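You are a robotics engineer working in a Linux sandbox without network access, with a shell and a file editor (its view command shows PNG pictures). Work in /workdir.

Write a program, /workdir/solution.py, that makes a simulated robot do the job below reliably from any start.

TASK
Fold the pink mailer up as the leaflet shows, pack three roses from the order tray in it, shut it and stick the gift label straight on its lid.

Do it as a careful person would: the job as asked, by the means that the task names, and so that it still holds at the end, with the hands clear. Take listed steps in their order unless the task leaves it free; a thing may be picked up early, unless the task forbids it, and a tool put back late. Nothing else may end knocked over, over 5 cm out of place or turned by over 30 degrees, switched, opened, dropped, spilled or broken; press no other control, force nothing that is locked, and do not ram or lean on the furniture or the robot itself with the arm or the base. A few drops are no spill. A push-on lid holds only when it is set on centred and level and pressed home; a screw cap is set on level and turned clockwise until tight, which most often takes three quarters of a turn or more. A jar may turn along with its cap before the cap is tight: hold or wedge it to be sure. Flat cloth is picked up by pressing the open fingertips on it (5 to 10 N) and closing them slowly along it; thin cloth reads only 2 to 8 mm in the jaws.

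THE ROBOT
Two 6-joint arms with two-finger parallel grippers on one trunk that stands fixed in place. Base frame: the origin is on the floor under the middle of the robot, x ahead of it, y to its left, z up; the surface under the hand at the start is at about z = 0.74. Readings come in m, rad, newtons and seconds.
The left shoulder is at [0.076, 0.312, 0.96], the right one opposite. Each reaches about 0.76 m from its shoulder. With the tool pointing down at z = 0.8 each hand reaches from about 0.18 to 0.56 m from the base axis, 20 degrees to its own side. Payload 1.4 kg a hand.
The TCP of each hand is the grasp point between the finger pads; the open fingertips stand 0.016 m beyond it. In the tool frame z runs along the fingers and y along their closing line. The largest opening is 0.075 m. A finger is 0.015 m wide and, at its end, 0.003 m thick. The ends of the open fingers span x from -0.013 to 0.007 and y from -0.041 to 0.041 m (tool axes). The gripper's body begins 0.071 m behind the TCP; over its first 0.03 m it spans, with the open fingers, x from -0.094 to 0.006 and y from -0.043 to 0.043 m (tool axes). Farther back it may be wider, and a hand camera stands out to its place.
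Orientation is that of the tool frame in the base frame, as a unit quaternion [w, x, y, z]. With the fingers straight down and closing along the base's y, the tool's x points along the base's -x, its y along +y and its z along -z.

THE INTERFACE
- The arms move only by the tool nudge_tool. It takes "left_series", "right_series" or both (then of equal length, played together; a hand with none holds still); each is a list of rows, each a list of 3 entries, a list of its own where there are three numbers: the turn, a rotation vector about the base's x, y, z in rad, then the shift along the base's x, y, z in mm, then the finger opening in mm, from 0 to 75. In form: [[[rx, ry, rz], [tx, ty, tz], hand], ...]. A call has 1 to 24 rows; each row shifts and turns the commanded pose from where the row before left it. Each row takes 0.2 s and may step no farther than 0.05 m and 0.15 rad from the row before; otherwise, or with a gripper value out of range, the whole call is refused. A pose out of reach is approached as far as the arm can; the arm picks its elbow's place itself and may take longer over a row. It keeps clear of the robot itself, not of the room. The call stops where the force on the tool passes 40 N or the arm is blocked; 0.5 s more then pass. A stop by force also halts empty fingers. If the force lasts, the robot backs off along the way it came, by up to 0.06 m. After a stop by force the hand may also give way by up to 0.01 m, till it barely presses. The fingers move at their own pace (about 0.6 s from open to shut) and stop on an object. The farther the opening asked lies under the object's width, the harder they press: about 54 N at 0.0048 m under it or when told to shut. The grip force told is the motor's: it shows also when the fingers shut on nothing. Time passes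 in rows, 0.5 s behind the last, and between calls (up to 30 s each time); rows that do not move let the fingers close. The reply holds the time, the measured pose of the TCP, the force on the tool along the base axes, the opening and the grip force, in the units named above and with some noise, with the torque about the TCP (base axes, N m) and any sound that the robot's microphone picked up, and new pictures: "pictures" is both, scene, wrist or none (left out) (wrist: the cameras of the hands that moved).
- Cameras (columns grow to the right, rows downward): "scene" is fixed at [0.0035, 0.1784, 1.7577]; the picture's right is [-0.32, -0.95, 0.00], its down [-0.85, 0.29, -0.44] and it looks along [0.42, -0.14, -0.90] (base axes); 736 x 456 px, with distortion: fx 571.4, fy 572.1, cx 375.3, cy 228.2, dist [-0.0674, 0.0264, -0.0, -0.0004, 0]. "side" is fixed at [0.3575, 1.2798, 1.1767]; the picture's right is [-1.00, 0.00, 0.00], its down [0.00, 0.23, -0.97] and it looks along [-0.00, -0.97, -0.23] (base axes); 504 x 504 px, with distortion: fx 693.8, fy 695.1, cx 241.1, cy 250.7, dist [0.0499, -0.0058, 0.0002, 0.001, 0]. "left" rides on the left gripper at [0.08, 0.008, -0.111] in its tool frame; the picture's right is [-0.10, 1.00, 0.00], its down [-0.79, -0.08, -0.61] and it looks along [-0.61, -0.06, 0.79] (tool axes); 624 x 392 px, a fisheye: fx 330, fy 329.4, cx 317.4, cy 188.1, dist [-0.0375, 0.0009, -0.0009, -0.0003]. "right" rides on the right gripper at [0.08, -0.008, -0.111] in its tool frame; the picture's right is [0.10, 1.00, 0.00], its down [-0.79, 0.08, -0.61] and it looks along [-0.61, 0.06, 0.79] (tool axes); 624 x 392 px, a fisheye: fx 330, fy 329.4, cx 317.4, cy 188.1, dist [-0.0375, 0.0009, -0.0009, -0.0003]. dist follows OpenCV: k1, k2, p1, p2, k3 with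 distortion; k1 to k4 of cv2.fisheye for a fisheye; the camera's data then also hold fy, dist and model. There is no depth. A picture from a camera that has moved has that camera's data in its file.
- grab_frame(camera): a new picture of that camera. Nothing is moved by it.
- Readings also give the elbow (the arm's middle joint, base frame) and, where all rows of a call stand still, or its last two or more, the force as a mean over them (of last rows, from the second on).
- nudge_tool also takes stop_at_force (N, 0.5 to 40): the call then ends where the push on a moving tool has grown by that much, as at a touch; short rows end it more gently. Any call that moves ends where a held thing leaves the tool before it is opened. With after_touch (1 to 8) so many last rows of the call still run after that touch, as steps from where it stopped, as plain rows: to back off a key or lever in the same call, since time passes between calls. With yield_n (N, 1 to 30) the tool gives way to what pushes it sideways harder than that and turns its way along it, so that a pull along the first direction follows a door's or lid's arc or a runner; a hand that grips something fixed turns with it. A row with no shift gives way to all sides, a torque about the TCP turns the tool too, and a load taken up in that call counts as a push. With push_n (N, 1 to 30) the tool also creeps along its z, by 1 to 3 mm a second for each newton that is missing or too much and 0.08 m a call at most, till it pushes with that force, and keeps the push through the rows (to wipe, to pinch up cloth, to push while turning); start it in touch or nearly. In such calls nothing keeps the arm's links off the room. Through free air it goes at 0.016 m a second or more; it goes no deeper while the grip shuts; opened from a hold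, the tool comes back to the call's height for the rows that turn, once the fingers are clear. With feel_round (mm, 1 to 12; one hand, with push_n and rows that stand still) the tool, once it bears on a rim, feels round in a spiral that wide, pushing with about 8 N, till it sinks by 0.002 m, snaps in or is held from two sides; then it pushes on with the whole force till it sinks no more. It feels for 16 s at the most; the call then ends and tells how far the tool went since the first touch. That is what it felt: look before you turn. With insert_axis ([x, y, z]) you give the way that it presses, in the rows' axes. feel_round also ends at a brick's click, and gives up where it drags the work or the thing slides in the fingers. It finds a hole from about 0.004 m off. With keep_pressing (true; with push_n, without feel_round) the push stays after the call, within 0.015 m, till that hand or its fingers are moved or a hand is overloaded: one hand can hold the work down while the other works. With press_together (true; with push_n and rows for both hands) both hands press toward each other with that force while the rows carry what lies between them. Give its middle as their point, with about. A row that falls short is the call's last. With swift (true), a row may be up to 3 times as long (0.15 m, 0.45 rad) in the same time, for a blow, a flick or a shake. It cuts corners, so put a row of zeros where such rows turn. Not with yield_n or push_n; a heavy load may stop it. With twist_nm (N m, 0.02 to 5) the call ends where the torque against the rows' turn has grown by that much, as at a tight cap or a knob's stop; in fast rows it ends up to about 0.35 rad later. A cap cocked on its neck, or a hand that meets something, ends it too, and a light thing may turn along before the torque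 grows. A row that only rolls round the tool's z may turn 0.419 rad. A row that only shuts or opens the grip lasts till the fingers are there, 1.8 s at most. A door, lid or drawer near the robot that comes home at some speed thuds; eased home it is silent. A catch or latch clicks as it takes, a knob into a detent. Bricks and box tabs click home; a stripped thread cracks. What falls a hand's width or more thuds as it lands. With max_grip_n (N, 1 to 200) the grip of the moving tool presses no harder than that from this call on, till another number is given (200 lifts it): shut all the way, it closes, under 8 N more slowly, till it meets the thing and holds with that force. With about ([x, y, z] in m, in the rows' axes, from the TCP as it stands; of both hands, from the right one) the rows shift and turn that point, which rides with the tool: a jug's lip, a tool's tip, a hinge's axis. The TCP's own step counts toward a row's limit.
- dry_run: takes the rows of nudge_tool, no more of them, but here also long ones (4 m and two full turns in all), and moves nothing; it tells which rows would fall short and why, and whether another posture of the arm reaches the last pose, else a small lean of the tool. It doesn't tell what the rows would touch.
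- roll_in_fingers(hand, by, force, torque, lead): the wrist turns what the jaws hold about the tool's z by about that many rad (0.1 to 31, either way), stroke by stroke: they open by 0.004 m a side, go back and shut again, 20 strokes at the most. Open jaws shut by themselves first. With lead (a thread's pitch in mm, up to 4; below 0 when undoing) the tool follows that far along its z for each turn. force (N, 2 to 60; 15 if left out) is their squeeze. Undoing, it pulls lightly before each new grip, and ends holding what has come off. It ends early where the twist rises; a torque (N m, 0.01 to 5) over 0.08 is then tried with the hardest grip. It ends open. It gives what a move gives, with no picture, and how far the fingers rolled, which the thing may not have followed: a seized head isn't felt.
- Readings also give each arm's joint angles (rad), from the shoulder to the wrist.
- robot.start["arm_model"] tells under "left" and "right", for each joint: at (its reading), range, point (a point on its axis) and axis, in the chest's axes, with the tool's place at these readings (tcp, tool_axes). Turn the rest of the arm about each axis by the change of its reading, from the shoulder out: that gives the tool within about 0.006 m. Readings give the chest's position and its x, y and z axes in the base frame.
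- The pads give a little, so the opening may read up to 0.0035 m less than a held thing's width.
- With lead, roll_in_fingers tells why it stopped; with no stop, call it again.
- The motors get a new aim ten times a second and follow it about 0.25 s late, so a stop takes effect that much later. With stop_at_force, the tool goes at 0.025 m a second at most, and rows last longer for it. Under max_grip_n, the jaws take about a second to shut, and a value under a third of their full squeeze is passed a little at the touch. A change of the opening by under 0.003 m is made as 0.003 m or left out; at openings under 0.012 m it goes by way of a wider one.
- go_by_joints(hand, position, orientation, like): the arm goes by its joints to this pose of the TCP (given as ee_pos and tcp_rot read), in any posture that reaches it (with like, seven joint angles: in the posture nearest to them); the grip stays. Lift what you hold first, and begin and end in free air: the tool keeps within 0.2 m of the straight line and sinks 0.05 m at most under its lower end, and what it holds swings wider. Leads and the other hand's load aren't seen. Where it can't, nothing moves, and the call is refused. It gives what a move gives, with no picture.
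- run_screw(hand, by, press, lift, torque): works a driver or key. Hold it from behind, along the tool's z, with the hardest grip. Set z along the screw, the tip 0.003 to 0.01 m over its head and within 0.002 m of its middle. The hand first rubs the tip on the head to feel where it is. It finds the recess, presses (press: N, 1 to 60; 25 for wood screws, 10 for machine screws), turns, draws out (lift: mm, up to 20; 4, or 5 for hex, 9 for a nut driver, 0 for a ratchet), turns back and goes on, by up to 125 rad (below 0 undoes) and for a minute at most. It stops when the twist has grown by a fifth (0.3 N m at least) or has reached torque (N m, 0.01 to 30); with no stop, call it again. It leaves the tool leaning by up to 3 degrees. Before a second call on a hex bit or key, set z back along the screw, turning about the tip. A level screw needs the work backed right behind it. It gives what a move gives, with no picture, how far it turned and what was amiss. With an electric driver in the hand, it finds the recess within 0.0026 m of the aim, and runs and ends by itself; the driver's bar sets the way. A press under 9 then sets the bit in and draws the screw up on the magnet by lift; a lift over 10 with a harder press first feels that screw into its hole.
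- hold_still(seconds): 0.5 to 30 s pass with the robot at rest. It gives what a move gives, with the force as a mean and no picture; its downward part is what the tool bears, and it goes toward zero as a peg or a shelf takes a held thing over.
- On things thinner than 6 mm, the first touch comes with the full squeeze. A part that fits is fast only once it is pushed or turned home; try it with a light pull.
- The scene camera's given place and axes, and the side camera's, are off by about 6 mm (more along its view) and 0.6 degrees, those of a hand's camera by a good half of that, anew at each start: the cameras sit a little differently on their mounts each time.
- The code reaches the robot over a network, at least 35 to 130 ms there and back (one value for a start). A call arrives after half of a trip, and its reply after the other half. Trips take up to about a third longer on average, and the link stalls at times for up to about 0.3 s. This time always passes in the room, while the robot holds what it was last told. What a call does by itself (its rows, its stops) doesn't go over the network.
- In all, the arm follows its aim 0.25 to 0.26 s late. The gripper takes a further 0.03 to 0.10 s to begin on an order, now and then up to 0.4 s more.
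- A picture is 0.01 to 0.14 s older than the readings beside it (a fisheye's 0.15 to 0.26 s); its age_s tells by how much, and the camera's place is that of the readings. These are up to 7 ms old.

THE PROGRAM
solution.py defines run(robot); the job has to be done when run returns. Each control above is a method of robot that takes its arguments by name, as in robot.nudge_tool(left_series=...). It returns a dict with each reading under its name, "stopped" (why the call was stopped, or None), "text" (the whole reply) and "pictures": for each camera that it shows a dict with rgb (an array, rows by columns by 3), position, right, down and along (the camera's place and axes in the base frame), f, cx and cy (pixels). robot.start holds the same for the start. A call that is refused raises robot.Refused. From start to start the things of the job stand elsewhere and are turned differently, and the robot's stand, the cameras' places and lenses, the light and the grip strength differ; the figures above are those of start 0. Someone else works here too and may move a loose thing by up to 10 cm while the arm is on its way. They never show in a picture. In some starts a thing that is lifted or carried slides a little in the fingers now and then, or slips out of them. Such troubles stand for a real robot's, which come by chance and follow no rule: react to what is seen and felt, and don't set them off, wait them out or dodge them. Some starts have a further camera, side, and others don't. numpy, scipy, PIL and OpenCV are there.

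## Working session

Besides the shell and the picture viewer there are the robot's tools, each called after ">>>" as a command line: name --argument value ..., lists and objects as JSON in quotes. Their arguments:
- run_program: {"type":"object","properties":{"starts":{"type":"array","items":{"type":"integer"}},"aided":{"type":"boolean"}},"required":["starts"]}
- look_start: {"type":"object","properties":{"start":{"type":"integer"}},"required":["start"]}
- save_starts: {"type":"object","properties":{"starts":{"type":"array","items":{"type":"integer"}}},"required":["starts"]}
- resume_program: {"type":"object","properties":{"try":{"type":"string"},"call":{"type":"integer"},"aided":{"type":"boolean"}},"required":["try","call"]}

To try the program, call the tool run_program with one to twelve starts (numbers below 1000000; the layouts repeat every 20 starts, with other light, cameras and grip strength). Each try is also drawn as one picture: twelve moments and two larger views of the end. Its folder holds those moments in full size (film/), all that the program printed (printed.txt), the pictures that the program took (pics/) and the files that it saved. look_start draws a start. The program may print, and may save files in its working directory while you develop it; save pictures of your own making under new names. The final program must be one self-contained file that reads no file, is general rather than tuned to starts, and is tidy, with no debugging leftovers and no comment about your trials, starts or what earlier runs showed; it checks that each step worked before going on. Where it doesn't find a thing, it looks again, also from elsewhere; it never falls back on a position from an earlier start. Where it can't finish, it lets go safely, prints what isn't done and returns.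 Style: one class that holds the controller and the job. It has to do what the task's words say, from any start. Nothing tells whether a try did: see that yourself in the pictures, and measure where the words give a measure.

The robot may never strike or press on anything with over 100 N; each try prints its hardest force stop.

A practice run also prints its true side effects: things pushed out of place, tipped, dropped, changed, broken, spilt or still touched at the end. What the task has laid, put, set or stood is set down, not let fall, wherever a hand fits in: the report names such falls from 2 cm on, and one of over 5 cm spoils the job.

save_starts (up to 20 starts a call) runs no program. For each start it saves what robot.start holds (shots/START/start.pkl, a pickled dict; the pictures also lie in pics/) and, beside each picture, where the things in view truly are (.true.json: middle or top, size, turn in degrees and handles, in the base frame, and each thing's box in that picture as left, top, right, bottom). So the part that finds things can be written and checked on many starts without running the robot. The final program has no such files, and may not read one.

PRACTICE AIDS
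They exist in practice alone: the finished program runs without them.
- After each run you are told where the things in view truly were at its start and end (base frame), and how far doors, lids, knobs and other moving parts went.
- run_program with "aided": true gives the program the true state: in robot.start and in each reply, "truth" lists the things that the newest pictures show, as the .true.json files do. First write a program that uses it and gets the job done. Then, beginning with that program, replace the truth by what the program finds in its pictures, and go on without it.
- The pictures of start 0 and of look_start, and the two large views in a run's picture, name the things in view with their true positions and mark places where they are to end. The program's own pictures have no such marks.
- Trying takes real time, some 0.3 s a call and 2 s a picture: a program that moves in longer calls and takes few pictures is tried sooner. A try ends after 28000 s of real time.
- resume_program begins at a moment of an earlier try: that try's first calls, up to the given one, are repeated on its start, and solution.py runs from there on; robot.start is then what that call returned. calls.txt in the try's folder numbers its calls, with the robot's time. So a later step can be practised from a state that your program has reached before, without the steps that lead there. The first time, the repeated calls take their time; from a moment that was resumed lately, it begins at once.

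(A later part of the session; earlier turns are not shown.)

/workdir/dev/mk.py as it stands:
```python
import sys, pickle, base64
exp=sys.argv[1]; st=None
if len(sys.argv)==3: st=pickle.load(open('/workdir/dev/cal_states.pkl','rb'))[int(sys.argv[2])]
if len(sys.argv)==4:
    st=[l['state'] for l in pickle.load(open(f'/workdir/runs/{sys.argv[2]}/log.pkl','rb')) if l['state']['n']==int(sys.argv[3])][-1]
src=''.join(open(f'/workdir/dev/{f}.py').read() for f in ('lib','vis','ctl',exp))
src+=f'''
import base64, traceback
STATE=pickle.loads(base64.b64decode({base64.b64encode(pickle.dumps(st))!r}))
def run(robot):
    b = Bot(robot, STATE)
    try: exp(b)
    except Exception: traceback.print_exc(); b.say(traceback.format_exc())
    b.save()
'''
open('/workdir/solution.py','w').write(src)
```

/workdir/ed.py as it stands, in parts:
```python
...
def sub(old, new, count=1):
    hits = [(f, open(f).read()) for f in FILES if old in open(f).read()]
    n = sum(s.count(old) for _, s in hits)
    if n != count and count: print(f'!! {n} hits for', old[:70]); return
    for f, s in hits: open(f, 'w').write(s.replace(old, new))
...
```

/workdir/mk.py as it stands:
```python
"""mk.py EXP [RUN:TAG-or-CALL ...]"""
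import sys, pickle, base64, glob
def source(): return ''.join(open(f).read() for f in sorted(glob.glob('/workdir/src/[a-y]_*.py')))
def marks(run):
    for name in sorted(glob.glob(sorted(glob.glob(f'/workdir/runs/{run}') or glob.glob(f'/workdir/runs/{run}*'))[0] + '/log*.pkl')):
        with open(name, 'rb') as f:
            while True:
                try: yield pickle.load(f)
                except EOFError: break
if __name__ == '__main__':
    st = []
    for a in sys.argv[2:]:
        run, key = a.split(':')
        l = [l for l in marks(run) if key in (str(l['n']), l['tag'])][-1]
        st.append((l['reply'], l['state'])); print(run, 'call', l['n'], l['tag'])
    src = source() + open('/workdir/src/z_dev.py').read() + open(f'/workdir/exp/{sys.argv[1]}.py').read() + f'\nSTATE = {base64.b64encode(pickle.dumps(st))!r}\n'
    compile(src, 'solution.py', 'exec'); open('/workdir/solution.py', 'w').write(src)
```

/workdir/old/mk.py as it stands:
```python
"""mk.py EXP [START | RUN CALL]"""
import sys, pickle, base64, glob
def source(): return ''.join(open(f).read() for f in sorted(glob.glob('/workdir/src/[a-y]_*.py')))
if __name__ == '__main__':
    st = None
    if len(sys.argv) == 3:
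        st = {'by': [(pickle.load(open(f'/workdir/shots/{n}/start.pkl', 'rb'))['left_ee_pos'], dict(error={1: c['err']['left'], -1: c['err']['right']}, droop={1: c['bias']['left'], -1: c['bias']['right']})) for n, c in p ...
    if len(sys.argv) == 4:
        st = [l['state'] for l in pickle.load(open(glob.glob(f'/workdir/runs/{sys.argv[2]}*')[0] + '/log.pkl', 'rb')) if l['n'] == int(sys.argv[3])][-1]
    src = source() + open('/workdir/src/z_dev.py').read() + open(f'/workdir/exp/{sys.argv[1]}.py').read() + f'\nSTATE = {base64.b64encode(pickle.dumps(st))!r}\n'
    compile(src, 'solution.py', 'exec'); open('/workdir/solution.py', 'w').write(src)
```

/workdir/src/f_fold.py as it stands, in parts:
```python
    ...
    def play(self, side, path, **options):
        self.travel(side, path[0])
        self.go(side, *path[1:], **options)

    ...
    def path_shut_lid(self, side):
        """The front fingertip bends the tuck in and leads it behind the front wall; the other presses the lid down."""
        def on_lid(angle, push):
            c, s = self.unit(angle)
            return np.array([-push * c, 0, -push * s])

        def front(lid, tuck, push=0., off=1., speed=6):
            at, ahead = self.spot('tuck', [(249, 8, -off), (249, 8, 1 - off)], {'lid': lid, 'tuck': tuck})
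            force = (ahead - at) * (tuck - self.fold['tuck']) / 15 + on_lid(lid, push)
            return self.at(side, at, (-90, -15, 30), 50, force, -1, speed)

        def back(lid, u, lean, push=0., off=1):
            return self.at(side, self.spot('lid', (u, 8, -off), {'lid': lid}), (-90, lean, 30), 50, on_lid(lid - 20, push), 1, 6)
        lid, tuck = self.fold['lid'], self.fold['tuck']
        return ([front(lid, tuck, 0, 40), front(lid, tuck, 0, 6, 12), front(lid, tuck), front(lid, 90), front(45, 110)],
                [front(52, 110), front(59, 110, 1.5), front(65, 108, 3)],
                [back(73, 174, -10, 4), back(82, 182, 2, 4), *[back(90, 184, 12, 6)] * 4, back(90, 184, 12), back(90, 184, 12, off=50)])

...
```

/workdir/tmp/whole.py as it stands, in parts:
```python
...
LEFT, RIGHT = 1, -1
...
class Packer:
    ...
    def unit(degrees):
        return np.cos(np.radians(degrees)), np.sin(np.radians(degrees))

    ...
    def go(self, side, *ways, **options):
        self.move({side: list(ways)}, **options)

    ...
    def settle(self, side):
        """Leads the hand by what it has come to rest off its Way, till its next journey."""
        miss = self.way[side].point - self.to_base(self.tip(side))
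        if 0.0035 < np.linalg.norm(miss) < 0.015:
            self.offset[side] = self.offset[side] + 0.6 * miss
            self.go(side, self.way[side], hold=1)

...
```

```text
truly, at the start (base frame, m): pink mailer middle [0.475, -0.11, 0.741], turned -105.0 degrees; rose middle [0.462, 0.287, 0.769], turned -73.0 degrees; pink mailer inside top [0.479, -0.111, 0.743], turned -105.0 degrees; rose middle [0.46, 0.363, 0.769], turned -3.0 degrees; rose middle [0.535, 0.264, 0.769], turned -143.0 degrees; gift label middle [0.571, -0.368, 0.815], turned -110.0 degrees; pink mailer right inner wall middle [0.428, -0.284, 0.741], turned to -0.0 degrees (shut 90.0, open 0.0); order tray middle [0.48, 0.3, 0.746], turned 37.0 degrees; pink mailer right wall top middle [0.436, -0.254, 0.741], turned to -0.0 degrees (shut 90.0, open 0.0); pink mailer right front ear middle [0.368, -0.193, 0.741], turned to -0.0 degrees (shut 90.0, open 0.0); pink mailer right outer wall middle [0.444, -0.223, 0.741], turned to 0.0 degrees (shut 90.0, open 0.0); label feeder middle [0.614, -0.383, 0.777], turned -110.0 degrees; pink mailer right back ear middle [0.525, -0.236, 0.741], turned to 0.0 degrees (shut 90.0, open 0.0)
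truly, at the end (base frame, m): pink mailer middle [0.416, -0.088, 0.741], turned -84.0 degrees; rose middle [0.444, -0.081, 0.768], turned -115.0 degrees; pink mailer inside top [0.42, -0.088, 0.743], turned -84.0 degrees; rose middle [0.418, -0.129, 0.768], turned -22.0 degrees; rose middle [0.407, -0.039, 0.768], turned -160.0 degrees; gift label middle [0.416, -0.109, 0.798], turned -85.0 degrees; order tray middle [0.48, 0.3, 0.746], turned 37.0 degrees; pink mailer right front ear middle [0.395, -0.176, 0.769], turned to 89.5 degrees (shut 90.0, open 0.0); pink mailer right wall top middle [0.425, -0.173, 0.799], turned to 82.3 degrees (shut 90.0, open 0.0); pink mailer right outer wall middle [0.426, -0.176, 0.77], turned to 89.6 degrees (shut 90.0, open 0.0); pink mailer right inner wall middle [0.425, -0.169, 0.771], turned to 96.9 degrees (shut 90.0, open 0.0); pink mailer right lid wing middle [0.425, -0.162, 0.776], turned to 96.9 degrees (shut 90.0, open 0.0); pink mailer right back ear middle [0.455, -0.17, 0.768], turned to 89.5 degrees (shut 90.0, open 0.0); label feeder middle [0.614, -0.383, 0.777], turned -110.0 degrees
truly, parts that move: pink mailer right inner wall turns from 90 (shut) to 0 (open) degrees: -0 at the start, -0 to 109.2 on the way, 96.9 at the end; pink mailer right wall top turns from 90 (shut) to 0 (open) degrees: -0 at the start, -0 to 98.1 on the way, 82.3 at the end; pink mailer right front ear turns from 90 (shut) to 0 (open) degrees: -0 at the start, -0 to 167.4 on the way, 89.5 at the end; pink mailer right outer wall turns from 90 (shut) to 0 (open) degrees: 0 at the start, -0.1 to 90.4 on the way, 89.6 at the end; pink mailer right back ear turns from 90 (shut) to 0 (open) degrees: 0 at the start, -70.6 to 151.9 on the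 way, 89.5 at the end; pink mailer left front ear turns from 90 (shut) to 0 (open) degrees: -0 at the start, -0 to 167.2 on the way, 89.5 at the end; pink mailer left inner wall turns from 90 (shut) to 0 (open) degrees: -0 at the start, -0 to 111 on the way, 99.6 at the end; pink mailer left wall top turns from 90 (shut) to 0 (open) degrees: -0 at the start, -0 to 98 on the way, 79.6 at the end

start 74: the program ran to its end; ended at 1399 s after 697 calls; force stops 0; side effects: none; picture: runs/095_start74/film.png
truly, at the start (base frame, m): pink mailer middle [0.304, -0.121, 0.741], turned -99.0 degrees; rose middle [0.54, 0.246, 0.769], turned -96.0 degrees; pink mailer inside top [0.308, -0.122, 0.743], turned -99.0 degrees; rose middle [0.416, 0.259, 0.769], turned 44.0 degrees; rose middle [0.473, 0.209, 0.769], turned -26.0 degrees; gift label middle [0.388, -0.384, 0.815], turned -88.0 degrees; pink mailer left inner wall middle [0.331, 0.057, 0.741], turned to -0.0 degrees (shut 90.0, open 0.0); pink mailer left wall top middle [0.327, 0.026, 0.741], turned to -0.0 degrees (shut 90.0, open 0.0); pink mailer left outer wall middle [0.322, -0.006, 0.741], turned to 0.0 degrees (shut 90.0, open 0.0); pink mailer left front ear middle [0.24, -0.002, 0.741], turned to -0.0 degrees (shut 90.0, open 0.0); pink mailer front wall middle [0.223, -0.109, 0.741], turned to -0.0 degrees (shut 90.0, open 0.0); pink mailer left back ear middle [0.401, -0.026, 0.741], turned to 0.0 degrees (shut 90.0, open 0.0); pink mailer right front ear middle [0.208, -0.216, 0.741], turned to -0.0 degrees (shut 90.0, open 0.0); pink mailer back wall middle [0.386, -0.134, 0.741], turned to -0.0 degrees (shut 90.0, open 0.0); pink mailer right outer wall middle [0.286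, -0.237, 0.741], turned to 0.0 degrees (shut 90.0, open 0.0); order tray middle [0.476, 0.231, 0.746], turned 84.0 degrees
truly, at the end (base frame, m): pink mailer middle [0.398, 0.014, 0.741], turned -90.0 degrees; rose middle [0.423, 0.018, 0.768], turned -114.0 degrees; pink mailer inside top [0.402, 0.014, 0.743], turned -90.0 degrees; rose middle [0.398, -0.027, 0.768], turned -104.0 degrees; rose middle [0.393, 0.06, 0.768], turned -45.0 degrees; gift label middle [0.395, -0.001, 0.798], turned -90.0 degrees; label feeder middle [0.433, -0.382, 0.777], turned -88.0 degrees; order tray middle [0.476, 0.232, 0.746], turned 84.0 degrees; pink mailer left wall top middle [0.398, 0.099, 0.799], turned to 82.8 degrees (shut 90.0, open 0.0)
truly, parts that move: pink mailer left inner wall turns from 90 (shut) to 0 (open) degrees: -0 at the start, -0 to 101.3 on the way, 96.4 at the end; pink mailer left wall top turns from 90 (shut) to 0 (open) degrees: -0 at the start, -0 to 98.8 on the way, 82.8 at the end; pink mailer left outer wall turns from 90 (shut) to 0 (open) degrees: 0 at the start, -0.4 to 90.4 on the way, 89.6 at the end; pink mailer left front ear turns from 90 (shut) to 0 (open) degrees: -0 at the start, -2.4 to 166.7 on the way, 89.5 at the end; pink mailer front wall turns from 90 (shut) to 0 (open) degrees: -0 at the start, -0 to 90.2 on the way, 89.4 at the end; pink mailer left back ear turns from 90 (shut) to 0 (open) degrees: 0 at the start, -77.2 to 145.6 on the way, 89.5 at the end; pink mailer right front ear turns from 90 (shut) to 0 (open) degrees: -0 at the start, -0 to 167.5 on the way, 89.5 at the end; pink mailer back wall turns from 90 (shut) to 0 (open) degrees: -0 at the start, -0 to 162 on the way, 91 at the end

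start 75: the program ran to its end; ended at 1354 s after 681 calls; force stops 0; side effects: none; picture: runs/095_start75/film.png
truly, at the start (base frame, m): pink mailer middle [0.312, -0.086, 0.741], turned -92.0 degrees; rose middle [0.402, 0.22, 0.769], turned 173.0 degrees; pink mailer inside top [0.316, -0.086, 0.743], turned -92.0 degrees; rose middle [0.405, 0.296, 0.769], turned 103.0 degrees; rose middle [0.334, 0.324, 0.769], turned 33.0 degrees; gift label middle [0.405, -0.322, 0.815], turned -101.0 degrees; order tray middle [0.387, 0.284, 0.746], turned -147.0 degrees; pink mailer right outer wall middle [0.308, -0.203, 0.741], turned to 0.0 degrees (shut 90.0, open 0.0); pink mailer back wall middle [0.394, -0.089, 0.741], turned to -0.0 degrees (shut 90.0, open 0.0); pink mailer front wall middle [0.229, -0.084, 0.741], turned to -0.0 degrees (shut 90.0, open 0.0); pink mailer right back ear middle [0.389, -0.197, 0.741], turned to 0.0 degrees (shut 90.0, open 0.0); pink mailer right front ear middle [0.227, -0.192, 0.741], turned to -0.0 degrees (shut 90.0, open 0.0); pink mailer right wall top middle [0.307, -0.235, 0.741], turned to -0.0 degrees (shut 90.0, open 0.0); pink mailer right inner wall middle [0.306, -0.266, 0.741], turned to -0.0 degrees (shut 90.0, open 0.0); pink mailer left outer wall middle [0.315, 0.031, 0.741], turned to 0.0 degrees (shut 90.0, open 0.0); pink mailer left back ear middle [0.396, 0.02, 0.741], turned to 0.0 degrees (shut 90.0, open 0.0)
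truly, at the end (base frame, m): pink mailer middle [0.421, 0.001, 0.741], turned -79.0 degrees; rose middle [0.442, 0.011, 0.768], turned 40.0 degrees; pink mailer inside top [0.425, 0.002, 0.743], turned -79.0 degrees; rose middle [0.43, -0.038, 0.768], turned 111.0 degrees; rose middle [0.403, 0.036, 0.768], turned 0.0 degrees; gift label middle [0.427, -0.016, 0.798], turned -79.0 degrees; label feeder middle [0.449, -0.33, 0.777], turned -101.0 degrees; order tray middle [0.387, 0.284, 0.746], turned -147.0 degrees
truly, parts that move: pink mailer right outer wall turns from 90 (shut) to 0 (open) degrees: 0 at the start, -0.1 to 90.4 on the way, 89.6 at the end; pink mailer back wall turns from 90 (shut) to 0 (open) degrees: -0 at the start, -0 to 161.9 on the way, 91.1 at the end; pink mailer front wall turns from 90 (shut) to 0 (open) degrees: -0 at the start, -0 to 89.7 on the way, 89.4 at the end; pink mailer right back ear turns from 90 (shut) to 0 (open) degrees: 0 at the start, -76.3 to 141.9 on the way, 89.5 at the end; pink mailer right front ear turns from 90 (shut) to 0 (open) degrees: -0 at the start, -0 to 167.8 on the way, 89.5 at the end; pink mailer right wall top turns from 90 (shut) to 0 (open) degrees: -0 at the start, -0 to 98.3 on the way, 82.8 at the end; pink mailer right inner wall turns from 90 (shut) to 0 (open) degrees: -0 at the start, -0 to 102.5 on the way, 96.4 at the end; pink mailer left outer wall turns from 90 (shut) to 0 (open) degrees: 0 at the start, -0.4 to 90.4 on the way, 89.6 at the end

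start 78: the program ran to its end; ended at 1421 s after 714 calls; force stops 2, the hardest at 40 N; side effects: none; picture: runs/095_start78/film.png
truly, at the start (base frame, m): pink mailer middle [0.405, -0.107, 0.741], turned -96.0 degrees; rose middle [0.407, 0.222, 0.769], turned 110.0 degrees; pink mailer inside top [0.409, -0.107, 0.743], turned -96.0 degrees; rose middle [0.451, 0.285, 0.769], turned 180.0 degrees; rose middle [0.524, 0.264, 0.769], turned -110.0 degrees; gift label middle [0.505, -0.383, 0.815], turned -83.0 degrees; pink mailer front wall middle [0.323, -0.098, 0.741], turned to -0.0 degrees (shut 90.0, open 0.0); pink mailer right front ear middle [0.312, -0.206, 0.741], turned to -0.0 degrees (shut 90.0, open 0.0); pink mailer right outer wall middle [0.392, -0.223, 0.741], turned to 0.0 degrees (shut 90.0, open 0.0); pink mailer right wall top middle [0.389, -0.255, 0.741], turned to -0.0 degrees (shut 90.0, open 0.0); pink mailer left front ear middle [0.335, 0.01, 0.741], turned to -0.0 degrees (shut 90.0, open 0.0); pink mailer right inner wall middle [0.385, -0.286, 0.741], turned to -0.0 degrees (shut 90.0, open 0.0); pink mailer left outer wall middle [0.417, 0.01, 0.741], turned to 0.0 degrees (shut 90.0, open 0.0); pink mailer back wall middle [0.487, -0.116, 0.741], turned to -0.0 degrees (shut 90.0, open 0.0); pink mailer right back ear middle [0.474, -0.223, 0.741], turned to 0.0 degrees (shut 90.0, open 0.0); pink mailer left wall top middle [0.42, 0.041, 0.741], turned to -0.0 degrees (shut 90.0, open 0.0)
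truly, at the end (base frame, m): pink mailer middle [0.389, -0.103, 0.741], turned -70.0 degrees; rose middle [0.413, -0.092, 0.768], turned -79.0 degrees; pink mailer inside top [0.393, -0.102, 0.743], turned -70.0 degrees; rose middle [0.398, -0.145, 0.768], turned 71.0 degrees; rose middle [0.369, -0.06, 0.768], turned 39.0 degrees; gift label middle [0.397, -0.12, 0.798], turned -70.0 degrees; label feeder middle [0.55, -0.377, 0.777], turned -83.0 degrees; pink mailer right front ear middle [0.389, -0.194, 0.769], turned to 89.5 degrees (shut 90.0, open 0.0); order tray middle [0.464, 0.269, 0.746], turned -69.0 degrees; pink mailer right wall top middle [0.418, -0.183, 0.799], turned to 79.7 degrees (shut 90.0, open 0.0); pink mailer right outer wall middle [0.419, -0.187, 0.77], turned to 89.6 degrees (shut 90.0, open 0.0); pink mailer right inner wall middle [0.416, -0.18, 0.772], turned to 99.5 degrees (shut 90.0, open 0.0); pink mailer right back ear middle [0.446, -0.173, 0.768], turned to 89.5 degrees (shut 90.0, open 0.0); pink mailer front wall middle [0.338, -0.121, 0.77], turned to 89.3 degrees (shut 90.0, open 0.0); pink mailer tuck flap middle [0.341, -0.12, 0.769], turned to 88.1 degrees (shut 90.0, open 0.0); pink mailer lid middle [0.389, -0.103, 0.796], turned to 91.4 degrees (shut 90.0, open 0.0)
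truly, parts that move: pink mailer front wall turns from 90 (shut) to 0 (open) degrees: -0 at the start, -0 to 90.3 on the way, 89.3 at the end; pink mailer right front ear turns from 90 (shut) to 0 (open) degrees: -0 at the start, -0 to 172 on the way, 89.5 at the end; pink mailer right outer wall turns from 90 (shut) to 0 (open) degrees: 0 at the start, -0.1 to 90.3 on the way, 89.6 at the end; pink mailer right wall top turns from 90 (shut) to 0 (open) degrees: -0 at the start, -0 to 98.2 on the way, 79.7 at the end; pink mailer left front ear turns from 90 (shut) to 0 (open) degrees: -0 at the start, -0 to 171.9 on the way, 89.5 at the end; pink mailer right inner wall turns from 90 (shut) to 0 (open) degrees: -0 at the start, -0 to 110.3 on the way, 99.5 at the end; pink mailer left outer wall turns from 90 (shut) to 0 (open) degrees: 0 at the start, -1.2 to 90.4 on the way, 89.5 at the end; pink mailer back wall turns from 90 (shut) to 0 (open) degrees: -0 at the start, -0 to 161.9 on the way, 91.1 at the end

start 79: the program ran to its end; ended at 1397 s after 690 calls; force stops 0; side effects: none; picture: runs/095_start79/film.png
truly, at the start (base frame, m): pink mailer middle [0.29, -0.017, 0.741], turned -62.0 degrees; rose middle [0.492, 0.405, 0.769], turned -31.0 degrees; pink mailer inside top [0.293, -0.015, 0.743], turned -62.0 degrees; rose middle [0.51, 0.282, 0.769], turned -171.0 degrees; rose middle [0.457, 0.337, 0.769], turned -101.0 degrees; gift label middle [0.402, -0.279, 0.815], turned -98.0 degrees; pink mailer front wall middle [0.217, -0.056, 0.741], turned to -0.0 degrees (shut 90.0, open 0.0); pink mailer left lid wing middle [0.388, 0.146, 0.741], turned to 0.0 degrees (shut 90.0, open 0.0); pink mailer right outer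 wall middle [0.345, -0.121, 0.741], turned to 0.0 degrees (shut 90.0, open 0.0); pink mailer right front ear middle [0.269, -0.151, 0.741], turned to -0.0 degrees (shut 90.0, open 0.0); pink mailer back wall middle [0.363, 0.022, 0.741], turned to -0.0 degrees (shut 90.0, open 0.0); pink mailer left front ear middle [0.167, 0.04, 0.741], turned to -0.0 degrees (shut 90.0, open 0.0); pink mailer left outer wall middle [0.235, 0.086, 0.741], turned to 0.0 degrees (shut 90.0, open 0.0); pink mailer left back ear middle [0.31, 0.117, 0.741], turned to 0.0 degrees (shut 90.0, open 0.0); pink mailer right wall top middle [0.36, -0.149, 0.741], turned to -0.0 degrees (shut 90.0, open 0.0); pink mailer right back ear middle [0.412, -0.075, 0.741], turned to 0.0 degrees (shut 90.0, open 0.0)
truly, at the end (base frame, m): pink mailer middle [0.41, 0.036, 0.741], turned -77.0 degrees; rose middle [0.432, 0.05, 0.768], turned -102.0 degrees; pink mailer inside top [0.414, 0.037, 0.743], turned -77.0 degrees; rose middle [0.425, 0.002, 0.768], turned -152.0 degrees; rose middle [0.387, 0.079, 0.768], turned -172.0 degrees; gift label middle [0.42, 0.018, 0.798], turned -77.0 degrees; label feeder middle [0.448, -0.285, 0.777], turned -98.0 degrees; order tray middle [0.479, 0.34, 0.746], turned 9.0 degrees; pink mailer left wall top middle [0.391, 0.119, 0.799], turned to 81.6 degrees (shut 90.0, open 0.0); pink mailer left outer wall middle [0.39, 0.123, 0.77], turned to 89.6 degrees (shut 90.0, open 0.0); pink mailer left front ear middle [0.361, 0.112, 0.769], turned to 89.5 degrees (shut 90.0, open 0.0); pink mailer left inner wall middle [0.391, 0.116, 0.772], turned to 97.6 degrees (shut 90.0, open 0.0); pink mailer left back ear middle [0.42, 0.126, 0.768], turned to 89.5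 degrees (shut 90.0, open 0.0); pink mailer left lid wing middle [0.394, 0.11, 0.775], turned to 95.5 degrees (shut 90.0, open 0.0)
truly, parts that move: pink mailer front wall turns from 90 (shut) to 0 (open) degrees: -0 at the start, -1 to 90.5 on the way, 89.3 at the end; pink mailer left lid wing turns from 90 (shut) to 0 (open) degrees: 0 at the start, 0 to 172 on the way, 95.5 at the end; pink mailer right outer wall turns from 90 (shut) to 0 (open) degrees: 0 at the start, -0.1 to 90.4 on the way, 89.6 at the end; pink mailer right front ear turns from 90 (shut) to 0 (open) degrees: -0 at the start, -0 to 167 on the way, 89.5 at the end; pink mailer back wall turns from 90 (shut) to 0 (open) degrees: -0 at the start, -0 to 161.6 on the way, 91.1 at the end; pink mailer left front ear turns from 90 (shut) to 0 (open) degrees: -0 at the start, -0 to 172 on the way, 89.5 at the end; pink mailer left outer wall turns from 90 (shut) to 0 (open) degrees: 0 at the start, -1.4 to 90.4 on the way, 89.6 at the end; pink mailer left back ear turns from 90 (shut) to 0 (open) degrees: 0 at the start, -75.8 to 143.9 on the way, 89.5 at the end

start 86: the program ran to its end; ended at 1331 s after 648 calls; force stops 0; side effects: none; picture: runs/095_start86/film.png
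truly, at the start (base frame, m): pink mailer middle [0.313, -0.101, 0.741], turned -105.0 degrees; rose middle [0.439, 0.246, 0.769], turned -149.0 degrees; pink mailer inside top [0.317, -0.102, 0.743], turned -105.0 degrees; rose middle [0.37, 0.277, 0.769], turned -79.0 degrees; rose middle [0.376, 0.353, 0.769], turned -9.0 degrees; gift label middle [0.389, -0.422, 0.815], turned -111.0 degrees; pink mailer front wall middle [0.233, -0.08, 0.741], turned to -0.0 degrees (shut 90.0, open 0.0); pink mailer right outer wall middle [0.283, -0.215, 0.741], turned to 0.0 degrees (shut 90.0, open 0.0); pink mailer back wall middle [0.393, -0.123, 0.741], turned to -0.0 degrees (shut 90.0, open 0.0); pink mailer right front ear middle [0.207, -0.186, 0.741], turned to -0.0 degrees (shut 90.0, open 0.0); pink mailer right back ear middle [0.363, -0.227, 0.741], turned to 0.0 degrees (shut 90.0, open 0.0); pink mailer right wall top middle [0.275, -0.245, 0.741], turned to -0.0 degrees (shut 90.0, open 0.0); pink mailer left outer wall middle [0.343, 0.012, 0.741], turned to 0.0 degrees (shut 90.0, open 0.0); pink mailer right inner wall middle [0.267, -0.276, 0.741], turned to -0.0 degrees (shut 90.0, open 0.0); pink mailer left front ear middle [0.262, 0.024, 0.741], turned to -0.0 degrees (shut 90.0, open 0.0); pink mailer left back ear middle [0.419, -0.017, 0.741], turned to 0.0 degrees (shut 90.0, open 0.0)
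truly, at the end (base frame, m): pink mailer middle [0.396, -0.055, 0.741], turned -80.0 degrees; rose middle [0.416, -0.049, 0.768], turned -118.0 degrees; pink mailer inside top [0.4, -0.054, 0.743], turned -80.0 degrees; rose middle [0.398, -0.102, 0.768], turned -29.0 degrees; rose middle [0.38, -0.019, 0.768], turned -157.0 degrees; gift label middle [0.4, -0.069, 0.798], turned -78.0 degrees; label feeder middle [0.431, -0.439, 0.777], turned -112.0 degrees; order tray middle [0.389, 0.289, 0.746], turned 31.0 degrees; pink mailer right wall top middle [0.412, -0.139, 0.799], turned to 80.2 degrees (shut 90.0, open 0.0); pink mailer right outer wall middle [0.412, -0.142, 0.77], turned to 89.6 degrees (shut 90.0, open 0.0); pink mailer right inner wall middle [0.411, -0.135, 0.772], turned to 99.0 degrees (shut 90.0, open 0.0); pink mailer right lid wing middle [0.41, -0.128, 0.776], turned to 97.0 degrees (shut 90.0, open 0.0); pink mailer right back ear middle [0.441, -0.133, 0.768], turned to 89.5 degrees (shut 90.0, open 0.0)
truly, parts that move: pink mailer front wall turns from 90 (shut) to 0 (open) degrees: -0 at the start, -0 to 89.7 on the way, 89.3 at the end; pink mailer right outer wall turns from 90 (shut) to 0 (open) degrees: 0 at the start, -0.1 to 90.4 on the way, 89.6 at the end; pink mailer back wall turns from 90 (shut) to 0 (open) degrees: -0 at the start, -0 to 161.7 on the way, 91.1 at the end; pink mailer right front ear turns from 90 (shut) to 0 (open) degrees: -0 at the start, -0 to 168.5 on the way, 89.5 at the end; pink mailer right back ear turns from 90 (shut) to 0 (open) degrees: 0 at the start, -75.8 to 150.8 on the way, 89.5 at the end; pink mailer right wall top turns from 90 (shut) to 0 (open) degrees: -0 at the start, -0 to 98.2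 on the way, 80.2 at the end; pink mailer left outer wall turns from 90 (shut) to 0 (open) degrees: 0 at the start, -0.2 to 90.4 on the way, 89.6 at the end; pink mailer right inner wall turns from 90 (shut) to 0 (open) degrees: -0 at the start, -0 to 101.9 on the way, 99 at the end

start 87: the program ran to its end; ended at 1324 s after 672 calls; force stops 0; side effects: none; picture: runs/095_start87/film.png
truly, at the start (base frame, m): pink mailer middle [0.29, -0.092, 0.741], turned -101.0 degrees; rose middle [0.49, 0.16, 0.769], turned 74.0 degrees; pink mailer inside top [0.294, -0.093, 0.743], turned -101.0 degrees; rose middle [0.45, 0.095, 0.769], turned 144.0 degrees; rose middle [0.441, 0.219, 0.769], turned 4.0 degrees; gift label middle [0.434, -0.478, 0.815], turned -96.0 degrees; pink mailer right outer wall middle [0.268, -0.207, 0.741], turned to 0.0 degrees (shut 90.0, open 0.0); pink mailer right back ear middle [0.349, -0.214, 0.741], turned to 0.0 degrees (shut 90.0, open 0.0); pink mailer back wall middle [0.371, -0.107, 0.741], turned to -0.0 degrees (shut 90.0, open 0.0); pink mailer right wall top middle [0.262, -0.238, 0.741], turned to -0.0 degrees (shut 90.0, open 0.0); pink mailer right front ear middle [0.19, -0.183, 0.741], turned to -0.0 degrees (shut 90.0, open 0.0); pink mailer front wall middle [0.209, -0.077, 0.741], turned to -0.0 degrees (shut 90.0, open 0.0); pink mailer right inner wall middle [0.256, -0.269, 0.741], turned to -0.0 degrees (shut 90.0, open 0.0); pink mailer right lid wing middle [0.433, -0.219, 0.741], turned to 0.0 degrees (shut 90.0, open 0.0); pink mailer lid middle [0.45, -0.122, 0.741], turned to -0.0 degrees (shut 90.0, open 0.0); pink mailer left outer wall middle [0.312, 0.023, 0.741],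 turned to 0.0 degrees (shut 90.0, open 0.0)
truly, at the end (base frame, m): pink mailer middle [0.422, -0.119, 0.741], turned -76.0 degrees; rose middle [0.448, -0.107, 0.768], turned 147.0 degrees; pink mailer inside top [0.426, -0.118, 0.743], turned -76.0 degrees; rose middle [0.429, -0.158, 0.768], turned 62.0 degrees; rose middle [0.41, -0.078, 0.768], turned -68.0 degrees; gift label middle [0.427, -0.135, 0.798], turned -73.0 degrees; label feeder middle [0.479, -0.483, 0.777], turned -96.0 degrees; pink mailer right front ear middle [0.413, -0.209, 0.769], turned to 89.5 degrees (shut 90.0, open 0.0); pink mailer right wall top middle [0.443, -0.202, 0.799], turned to 81.5 degrees (shut 90.0, open 0.0); pink mailer right outer wall middle [0.444, -0.205, 0.77], turned to 89.6 degrees (shut 90.0, open 0.0); pink mailer right inner wall middle [0.442, -0.198, 0.772], turned to 97.7 degrees (shut 90.0, open 0.0); pink mailer right lid wing middle [0.441, -0.191, 0.776], turned to 97.1 degrees (shut 90.0, open 0.0); pink mailer right back ear middle [0.472, -0.194, 0.768], turned to 89.5 degrees (shut 90.0, open 0.0); pink mailer front wall middle [0.369, -0.133, 0.77], turned to 89.4 degrees (shut 90.0, open 0.0); pink mailer tuck flap middle [0.372, -0.132, 0.769], turned to 88.0 degrees (shut 90.0, open 0.0); pink mailer lid middle [0.423, -0.119, 0.796], turned to 91.5 degrees (shut 90.0, open 0.0)
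truly, parts that move: pink mailer right outer wall turns from 90 (shut) to 0 (open) degrees: 0 at the start, -0.1 to 90.4 on the way, 89.6 at the end; pink mailer right back ear turns from 90 (shut) to 0 (open) degrees: 0 at the start, -72.8 to 148.8 on the way, 89.5 at the end; pink mailer back wall turns from 90 (shut) to 0 (open) degrees: -0 at the start, -0 to 160.8 on the way, 91 at the end; pink mailer right wall top turns from 90 (shut) to 0 (open) degrees: -0 at the start, -0 to 98.3 on the way, 81.5 at the end; pink mailer right front ear turns from 90 (shut) to 0 (open) degrees: -0 at the start, -0 to 167.9 on the way, 89.5 at the end; pink mailer front wall turns from 90 (shut) to 0 (open) degrees: -0 at the start, -0 to 89.7 on the way, 89.4 at the end; pink mailer right inner wall turns from 90 (shut) to 0 (open) degrees: -0 at the start, -0 to 101.6 on the way, 97.7 at the end; pink mailer right lid wing turns from 90 (shut) to 0 (open) degrees: 0 at the start, 0 to 172 on the way, 97.1 at the end

start 89: the program ran to its end; ended at 1340 s after 693 calls; force stops 0; side effects: none; picture: runs/095_start89/film.png
truly, at the start (base frame, m): pink mailer middle [0.29, -0.06, 0.741], turned -62.0 degrees; rose middle [0.375, 0.262, 0.769], turned -44.0 degrees; pink mailer inside top [0.293, -0.058, 0.743], turned -62.0 degrees; rose middle [0.336, 0.328, 0.769], turned 26.0 degrees; rose middle [0.45, 0.277, 0.769], turned -114.0 degrees; gift label middle [0.401, -0.432, 0.815], turned -65.0 degrees; pink mailer front wall middle [0.217, -0.099, 0.741], turned to -0.0 degrees (shut 90.0, open 0.0); pink mailer back wall middle [0.363, -0.021, 0.741], turned to -0.0 degrees (shut 90.0, open 0.0); pink mailer right outer wall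 middle [0.345, -0.163, 0.741], turned to 0.0 degrees (shut 90.0, open 0.0); pink mailer left outer wall middle [0.234, 0.043, 0.741], turned to 0.0 degrees (shut 90.0, open 0.0); pink mailer right front ear middle [0.269, -0.194, 0.741], turned to -0.0 degrees (shut 90.0, open 0.0); pink mailer left front ear middle [0.167, -0.003, 0.741], turned to -0.0 degrees (shut 90.0, open 0.0); pink mailer right wall top middle [0.36, -0.191, 0.741], turned to -0.0 degrees (shut 90.0, open 0.0); pink mailer right back ear middle [0.412, -0.117, 0.741], turned to 0.0 degrees (shut 90.0, open 0.0); pink mailer left wall top middle [0.219, 0.071, 0.741], turned to -0.0 degrees (shut 90.0, open 0.0); pink mailer left back ear middle [0.31, 0.074, 0.741], turned to 0.0 degrees (shut 90.0, open 0.0)
truly, at the end (base frame, m): pink mailer middle [0.423, -0.057, 0.741], turned -78.0 degrees; rose middle [0.442, -0.051, 0.768], turned -112.0 degrees; pink mailer inside top [0.427, -0.056, 0.743], turned -78.0 degrees; rose middle [0.428, -0.101, 0.768], turned -115.0 degrees; rose middle [0.411, -0.02, 0.768], turned -24.0 degrees; gift label middle [0.43, -0.076, 0.798], turned -78.0 degrees; label feeder middle [0.442, -0.413, 0.777], turned -65.0 degrees; order tray middle [0.384, 0.282, 0.746], turned 66.0 degrees; pink mailer right front ear middle [0.411, -0.147, 0.769], turned to 89.5 degrees (shut 90.0, open 0.0); pink mailer right wall top middle [0.441, -0.14, 0.799], turned to 79.1 degrees (shut 90.0, open 0.0); pink mailer right outer wall middle [0.442, -0.144, 0.77], turned to 89.6 degrees (shut 90.0, open 0.0); pink mailer right inner wall middle [0.44, -0.137, 0.772], turned to 100.0 degrees (shut 90.0, open 0.0); pink mailer right lid wing middle [0.439, -0.13, 0.775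], turned to 96.4 degrees (shut 90.0, open 0.0)
truly, parts that move: pink mailer front wall turns from 90 (shut) to 0 (open) degrees: -0 at the start, -0 to 89.6 on the way, 89.4 at the end; pink mailer back wall turns from 90 (shut) to 0 (open) degrees: -0 at the start, -0 to 160.4 on the way, 91 at the end; pink mailer right outer wall turns from 90 (shut) to 0 (open) degrees: 0 at the start, -0.1 to 90.4 on the way, 89.6 at the end; pink mailer left outer wall turns from 90 (shut) to 0 (open) degrees: 0 at the start, -0.2 to 90.4 on the way, 89.6 at the end; pink mailer right front ear turns from 90 (shut) to 0 (open) degrees: -0 at the start, -0 to 167.3 on the way, 89.5 at the end; pink mailer left front ear turns from 90 (shut) to 0 (open) degrees: -0 at the start, -0 to 170.5 on the way, 89.5 at the end; pink mailer right wall top turns from 90 (shut) to 0 (open) degrees: -0 at the start, -0 to 98.8 on the way, 79.1 at the end; pink mailer right back ear turns from 90 (shut) to 0 (open) degrees: 0 at the start, -71.5 to 144.3 on the way, 89.5 at the end

start 97: the program ran to its end; ended at 1254 s after 633 calls; force stops 0; side effects: none; picture: runs/095_start97/film.png
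truly, at the start (base frame, m): pink mailer middle [0.417, 0.001, 0.741], turned -60.0 degrees; rose middle [0.578, 0.388, 0.769], turned 84.0 degrees; pink mailer inside top [0.421, 0.003, 0.743], turned -60.0 degrees; rose middle [0.521, 0.438, 0.769], turned 14.0 degrees; rose middle [0.55, 0.317, 0.769], turned 154.0 degrees; gift label middle [0.474, -0.327, 0.815], turned -88.0 degrees; label feeder middle [0.52, -0.325, 0.777], turned -88.0 degrees; pink mailer right front ear middle [0.4, -0.134, 0.741], turned to -0.0 degrees (shut 90.0, open 0.0); pink mailer right inner wall middle [0.506, -0.156, 0.741], turned to -0.0 degrees (shut 90.0, open 0.0); pink mailer right wall top middle [0.49, -0.129, 0.741], turned to -0.0 degrees (shut 90.0, open 0.0); pink mailer right outer wall middle [0.475, -0.101, 0.741], turned to 0.0 degrees (shut 90.0, open 0.0); order tray middle [0.557, 0.383, 0.746], turned -166.0 degrees; pink mailer left inner wall middle [0.328, 0.158, 0.741], turned to -0.0 degrees (shut 90.0, open 0.0); pink mailer front wall middle [0.346, -0.04, 0.741], turned to -0.0 degrees (shut 90.0, open 0.0)
truly, at the end (base frame, m): pink mailer middle [0.382, 0.025, 0.741], turned -89.0 degrees; rose middle [0.406, 0.027, 0.768], turned 137.0 degrees; pink mailer inside top [0.386, 0.025, 0.743], turned -89.0 degrees; rose middle [0.378, -0.018, 0.768], turned 57.0 degrees; rose middle [0.375, 0.071, 0.768], turned -76.0 degrees; gift label middle [0.384, 0.002, 0.798], turned -89.0 degrees; label feeder middle [0.52, -0.325, 0.777], turned -88.0 degrees; order tray middle [0.557, 0.383, 0.746], turned -166.0 degrees; pink mailer left wall top middle [0.38, 0.11, 0.799], turned to 82.1 degrees (shut 90.0, open 0.0); pink mailer left front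 ear middle [0.35, 0.109, 0.769], turned to 89.5 degrees (shut 90.0, open 0.0); pink mailer left outer wall middle [0.38, 0.113, 0.77], turned to 89.6 degrees (shut 90.0, open 0.0); pink mailer left inner wall middle [0.38, 0.106, 0.771], turned to 97.1 degrees (shut 90.0, open 0.0)
truly, parts that move: pink mailer right front ear turns from 90 (shut) to 0 (open) degrees: -0 at the start, -0 to 167.2 on the way, 89.5 at the end; pink mailer right inner wall turns from 90 (shut) to 0 (open) degrees: -0 at the start, -0 to 101.6 on the way, 98.2 at the end; pink mailer right wall top turns from 90 (shut) to 0 (open) degrees: -0 at the start, -0 to 98.2 on the way, 81 at the end; pink mailer right outer wall turns from 90 (shut) to 0 (open) degrees: 0 at the start, -0.4 to 90.3 on the way, 89.6 at the end; pink mailer left inner wall turns from 90 (shut) to 0 (open) degrees: -0 at the start, -0 to 110.9 on the way, 97.1 at the end; pink mailer front wall turns from 90 (shut) to 0 (open) degrees: -0 at the start, -0.6 to 89.7 on the way, 89.3 at the end; pink mailer left wall top turns from 90 (shut) to 0 (open) degrees: -0 at the start, -0 to 98.2 on the way, 82.1 at the end; pink mailer left back ear turns from 90 (shut) to 0 (open) degrees: 0 at the start, -76.5 to 144.3 on the way, 89.5 at the end
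```

```bash
cd /workdir; ./sm 095
```

```text
095_start62 push_tox2 pack_rosex5 shut_lidx5 clicks ['271', '340'] thuds [] hard places ['[5279,524]'] EXC Failed('the lid does not stay shut') ['shut_mailer:1695'] end t 1361.5 cpu 90
095_start71 lock_side_wallx2 push_tox2 clicks ['252', '335'] thuds [] hard places [] end t 1412.0 cpu 90
095_start72 push_tox2 clicks ['268', '336'] thuds [] hard places ['[8570,165]'] end t 1350.0 cpu 90
095_start73 push_tox2 pack_rosex4 push_tox2 clicks ['273', '339'] thuds [] hard places [] end t 1427.9 cpu 92
095_start74 push_tox2 lock_side_wallx2 clicks ['271', '360'] thuds [] hard places [] end t 1399.1 cpu 91
095_start75 push_tox2 clicks ['252', '330'] thuds [] hard places ['[766,492]', '[1357,168]', '[12501,169]'] end t 1353.6 cpu 87
095_start78 push_tox2 pry_earx2 push_tox3 clicks ['278', '346'] thuds [] hard places [] end t 1421.4 cpu 89
095_start79 pry_earx2 clicks ['262', '344'] thuds [] hard places ['[1693,435]', '[6296,286]'] end t 1396.6 cpu 88
095_start86 clicks ['249', '316'] thuds [] hard places [] end t 1331.3 cpu 86
095_start87 push_tox2 clicks ['250', '329'] thuds [] hard places ['[4610,441]'] end t 1324.2 cpu 91
095_start89 pack_rosex4 clicks ['249', '331'] thuds [] hard places ['[6646,206]'] end t 1340.2 cpu 89
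095_start97 clicks ['233', '299'] thuds [] hard places ['[5130,158]'] end t 1253.7 cpu 83
```

```bash
cd /workdir && for n in 62; do echo == $n; awk '/LOOK shut_lid/{p=1} /===== shut/{p=0} p' runs/095_start$n/log.txt | grep -v -E 'travel|release|play l' | cut -c1-130 | sed 's/label=[^ ]*//'; done; for r in runs/095*; do echo $r $(awk '/LOOK lower_lid/{p=1} /press_lid_home/{p=0} p' $r/log.txt | grep -E 'play r|settle r|shut_lid r' | sed 's/label=[^ ]*//; s/ g=[^ ]*//; s/ [fb]w=[^ ]*//g; s/ F=[^ ]*//; s/ box=[^ ]*//; s/^[0-9]* [a-z_]* r [^ ]* /| /'); done; grep -A1 -E '!!.*(force|stop)' runs/095_start{71,78}/log.txt | grep -v 'left the tool' | cut -c1-260
```

```text
== 62
623 LOOK shut_lid  => ok 0.03/0 [-2,0,0]
626 play r [35,-7,155] d=[-1,1,0] F=[-5,-3,-2] g=0.0 bw=92 l=42
632 LOOK lower_lid  => ok 0.05/0 l=39 tk=53 [-2,-1,0]
634 play r [-51,-12,97] d=[-10,-4,-1] F=[-6,1,5] g=50.2 bw=88 l=63 tk=79
635 settle r [-49,-12,95] d=[-8,-4,-4] F=[-8,-3,2] g=50.5 box=[-2,-1,1] bw=87 l=65 tk=83
636 settle r [-47,-11,97] d=[-5,-3,-2] F=[-9,-4,3] g=50.5 box=[-2,-1,0] l=64 tk=86
637 shut_lid r [-58,-12,63] d=[-8,-4,-2] F=[-6,-1,9] g=50.5 box=[-2,-1,1] bw=88 fw=91 l=82  tk=74
639 shut_lid r [-19,-9,108] d=[6,-1,1] F=[1,-1,-3] g=49.8 bw=91 l=57 tk=40
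640 press_lid_home r [-55,-9,65] d=[-19,-1,6] F=[-3,-2,16] g=0.0 l=87  tk=35
649 LOOK shut_lid  => ok 0.03/0 l=52 tk=43 [-2,1,0]
653 settle l [-1,86,66] d=[-1,1,-3] F=[0,0,2] g=0.0 bw=91 l=53
654 press l [-4,86,57] d=[-4,1,-4] F=[-1,-1,23] g=0.0 
660 LOOK shut_lid  => ok 0.04/0 [-3,-1,0]
662 play r [-29,-12,101] d=[12,-4,2] F=[-3,-3,1] g=49.8 box=[-2,-1,0] bw=89 l=66 tk=50
663 settle r [-24,-8,102] d=[17,0,4] F=[3,4,0] g=49.8 bw=91 l=63
664 shut_lid r [-38,-7,68] d=[13,1,3] F=[1,0,3] g=49.8 box=[-3,-1,0] l=86 
666 shut_lid r [-22,-7,107] d=[2,1,1] F=[0,0,-2] g=49.8 bw=92 l=58 tk=40
667 press_lid_home r [-57,-9,65] d=[-21,-1,6] F=[-2,-1,16] g=0.0 bw=91 l=88  tk=32
676 LOOK shut_lid  => ok 0.03/0 l=52 tk=43 [-2,1,0]
680 press l [-4,83,57] d=[-4,-3,-4] F=[1,1,24] g=0.0 
686 LOOK shut_lid  => ok 0.04/0 [-2,-1,0]
688 play r [-27,-13,105] d=[13,-5,4] F=[-3,-3,0] g=50.2 l=64 tk=50
689 settle r [-25,-7,104] d=[15,1,4] F=[2,2,0] g=50.2 l=62
690 shut_lid r [-37,-8,68] d=[12,0,2] F=[2,0,4] g=49.8 bw=91 l=86  lfe=91
692 shut_lid r [-17,-12,109] d=[5,-4,1] F=[0,-1,-2] g=50.2 l=56 tk=41
693 press_lid_home r [-56,-8,65] d=[-20,0,6] F=[-3,-2,16] g=0.0 l=87  tk=35
702 LOOK shut_lid  => ok 0.03/0 l=53 tk=41 [-3,1,0]
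EXC Failed('the lid does not stay shut') ['shut_mailer:1695']
end t 1361.5 cpu 90
runs/095_start62 | d=[-10,-4,-1] l=63 tk=79 | d=[-8,-4,-4] l=65 tk=83 | d=[-5,-3,-2] l=64 tk=86 | d=[-8,-4,-2] l=82 tk=74 | d=[6,-1,1] l=57 tk=40
runs/095_start71 | d=[-3,-3,-3] l=49 tk=107 | d=[-2,-3,-2] l=48 tk=108 | d=[-1,-4,-2] | d=[8,-1,3] l=68 tk=120 | d=[1,3,0] l=91 tk=88
runs/095_start72 | d=[-1,-6,-2] l=50 tk=110 | d=[0,-7,-4] l=51 tk=111 | d=[1,-6,-3] l=50 | d=[2,-4,1] l=72 | d=[2,0,1] l=91 tk=88
runs/095_start73 | d=[-1,-2,-1] l=48 tk=109 | d=[5,-1,3] l=70 tk=114 | d=[2,1,1] l=91 tk=88
runs/095_start74 | d=[-1,-2,-1] l=48 tk=108 | d=[-1,-2,1] l=73 tk=104 | d=[-3,1,-1] l=91 liw=96 tk=88
runs/095_start75 | d=[-2,-1,3] l=49 tk=106 | d=[-1,-2,-1] l=51 tk=109 | d=[0,0,2] l=73 tk=107 | d=[1,0,0] l=91 tk=88
runs/095_start78 | d=[-2,-3,-3] l=49 tk=109 | d=[0,-3,-2] tk=110 | d=[7,-1,4] l=68 tk=118 | d=[-2,2,-1] l=91 tk=88
runs/095_start79 | d=[-3,-5,-3] l=49 tk=109 | d=[0,-5,-4] tk=111 | d=[0,-3,-2] l=48 | d=[2,-2,1] l=71 tk=110 | d=[5,4,2] l=91 tk=88
runs/095_start86 | d=[-1,-4,-1] l=48 tk=110 | d=[-1,-4,-3] l=50 tk=111 | d=[-1,-4,-3] | d=[5,-2,1] l=70 tk=116 | d=[0,1,0] l=91 tk=88
runs/095_start87 | d=[-1,-3,-2] l=48 tk=110 | d=[1,-3,-3] tk=111 | d=[1,-3,-2] | d=[2,-1,1] l=72 tk=110 | d=[3,2,-1] l=91 tk=88
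runs/095_start89 | d=[-4,-3,1] l=52 tk=101 | d=[-2,-3,-3] l=53 tk=106 | d=[-1,-3,-2] | d=[1,-2,2] l=72 tk=107 | d=[0,1,1] l=91 tk=88
runs/095_start97 | d=[1,-1,2] l=48 tk=108 | d=[2,-1,3] l=71 tk=107 | d=[0,-1,-1] l=91 tk=88
runs/095_start71/log.txt-248 stroke l [-14,87,40] d=[-2,2,0] F=[4,-1,0] g=8.6 box=[0,1,0] bw=87 fw=86 l=1 liw=110 lwt=70 rfe=1
--
runs/095_start71/log.txt:   !! 664 ['stopped in row 4 (right hand): the force on the tool passed its limit at 40 N (the readings are from after the stop); the commanded pose is now the measured one']
runs/095_start71/log.txt-665 take_label r [54,-167,82] d=[0,-1,1] F=[1,-2,0] g=0.8 label=[74,-181,81,-34,1]
--
runs/095_start78/log.txt:   !! 274 ['stopped in row 1 (right hand): the force on the tool passed its limit at 40 N (the readings are from after the stop); the commanded pose is now the measured one']
runs/095_start78/log.txt-275 roll_side_wall l [-13,80,28] d=[-1,2,-2] F=[1,-2,-1] g=14.0 box=[1,1,-1] bw=86 l=1 lbe=90 lfe=90 liw=106 low=90 lwt=71
--
runs/095_start78/log.txt-343 roll_side_wall r [-18,-76,28] d=[-6,2,-2] F=[-5,-2,4] g=13.4 box=[2,2,1] fw=85 l=-5 rbe=89 rfe=89 riw=98 row=89 rwt=74
--
runs/095_start78/log.txt:   !! 602 ['stopped in row 16 (right hand): the force on the tool passed its limit at 40 N (the readings are from after the stop); the commanded pose is now the measured one']
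runs/095_start78/log.txt-603 shut_lid r [-27,-6,105] d=[-2,2,-1] F=[-1,0,-2] g=49.8 bw=92 fw=89 l=91 label=[215,-225,75,24,0] tk=88
```

```bash
cd /workdir && cat > tmp/e.py <<'E'
from ed import *
sub('''        lid, tuck = self.fold['lid'], self.fold['tuck']
        return ([front(lid, tuck, 0, 40), front(lid, tuck, 0, 6, 12), front(lid, tuck), front(lid, 90), front(45, 110)],
                [front(52, 110), front(59, 110, 1.5), front(65, 108, 3)],''','''
        def bent(angle):
            """The lid is let give way so far that the fingertip does not slip on the tuck."""
            c, s = self.unit(angle)
            return front(max(lid + 0.63 * (angle - tuck) * (1 + 3.1 * c - 0.7 * s), min(lid + angle - tuck, 50)), angle)
        lid, tuck = self.fold['lid'], self.fold['tuck']
        return ([front(lid, tuck, 0, 40), front(lid, tuck, 0, 6, 12), *map(bent, np.linspace(tuck, 110, 9))],
                [front(55, 110), front(60, 110, 1.5), front(66, 108, 3)],''')
E
PYTHONPATH=. python3 tmp/e.py; cat > exp/l1.py <<'E'
class Exp(Dev):
    def exp(s):
        s.watch = 1
        a, b, c = s.path_shut_lid(RIGHT)
        s.play(RIGHT, a[:5]); s.go(RIGHT, *a[5:7]); s.go(RIGHT, *a[7:9]); s.go(RIGHT, *a[9:])
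        for _ in range(2): s.settle(RIGHT)
        s.go(RIGHT, *b)
        s.offset[RIGHT] = np.zeros(3)
        s.go(RIGHT, *c)
E
python3 mk.py l1 095_start62:632 095_start62:660 092_start76:574; sed -n '/^66[0-4] /,/^67[2] /p' runs/095_start71/log.txt | cut -c1-170; grep 'label seen' runs/095_start{71,87}/log.txt | cut -c1-190; sed -n '/^26[89] /,/^27[5] /p' runs/095_start78/log.txt | cut -c1-170;
```

```text
095_start62 call 632 lower_lid
095_start62 call 660 shut_lid
092_start76 call 574 lower_lid
662 play r [55,-162,79] d=[1,2,3] F=[-1,1,2] g=23.5 
663 settle r [55,-166,78] d=[2,-1,2] F=[-1,1,3] g=23.5 
   !! 664 ['stopped in row 4 (right hand): the force on the tool passed its limit at 40 N (the readings are from after the stop); the commanded pose is now the measured o
665 take_label r [54,-167,82] d=[0,-1,1] F=[1,-2,0] g=0.8 label=[74,-181,81,-34,1]
666 take_label r [63,-175,157] d=[-1,-3,2] F=[-1,1,-3] g=0.5 fw=87 label=[80,-186,143,-34,34]
667 travel fw=89 label=[1,-18,107,0,34]
670 label seen (array([  5.9, -19. ,  54.9]), np.float64(-1.0)) 0.19  [1,-18,107,0,34]
671 stick_label r [-24,-17,73] d=[0,1,4] F=[1,0,2] g=0.5 label=[1,-19,69,-3,12]
672 settle r [-24,-18,71] d=[0,0,2] F=[-1,1,3] g=0.5 label=[1,-19,68,-3,9]
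runs/095_start71/log.txt:670 label seen (array([  5.9, -19. ,  54.9]), np.float64(-1.0)) 0.19  [1,-18,107,0,34]
runs/095_start71/log.txt:697 label seen (array([  0., -19.,  58.]), np.float64(-4.0)) 0.2  [0,-20,58,-4,3]
runs/095_start87/log.txt:641 label seen (array([  9.8, -17. ,  51.7]), np.float64(0.5)) 0.21  [5,-16,108,1,34]
runs/095_start87/log.txt:668 label seen (array([  2., -19.,  58.]), np.float64(1.5000000000000002)) 0.22  [0,-17,58,3,3]
268 tip_up r [-53,-55,30] d=[0,-1,0] F=[0,1,7] g=2.2 box=[2,-5,-1] fw=87 lift=4 row=3 rwt=2 tilt=5
   edge [4,-4,31]
269 roll_side_wall l [-5,198,9] d=[2,3,1] F=[-3,2,2] g=0.0 box=[4,-7,-1] fw=86 low=0 rfe=2
270 roll_side_wall l [-5,193,24] d=[2,-1,2] F=[0,2,-3] g=0.0 lift=0 liw=6 low=12 lwt=7 row=1 rwt=1 tilt=0
270 roll_side_wall r [-52,-55,26] d=[2,-4,0] F=[-3,-4,5] g=2.2 
   !! 273 ['stopped in row 8 (left hand): the held thing left the tool; the commanded pose is now the measured one']
   !! 274 ['stopped in row 1 (right hand): the force on the tool passed its limit at 40 N (the readings are from after the stop); the commanded pose is now the measured o
275 roll_side_wall l [-13,80,28] d=[-1,2,-2] F=[1,-2,-1] g=14.0 box=[1,1,-1] bw=86 l=1 lbe=90 lfe=90 liw=106 low=90 lwt=71
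```

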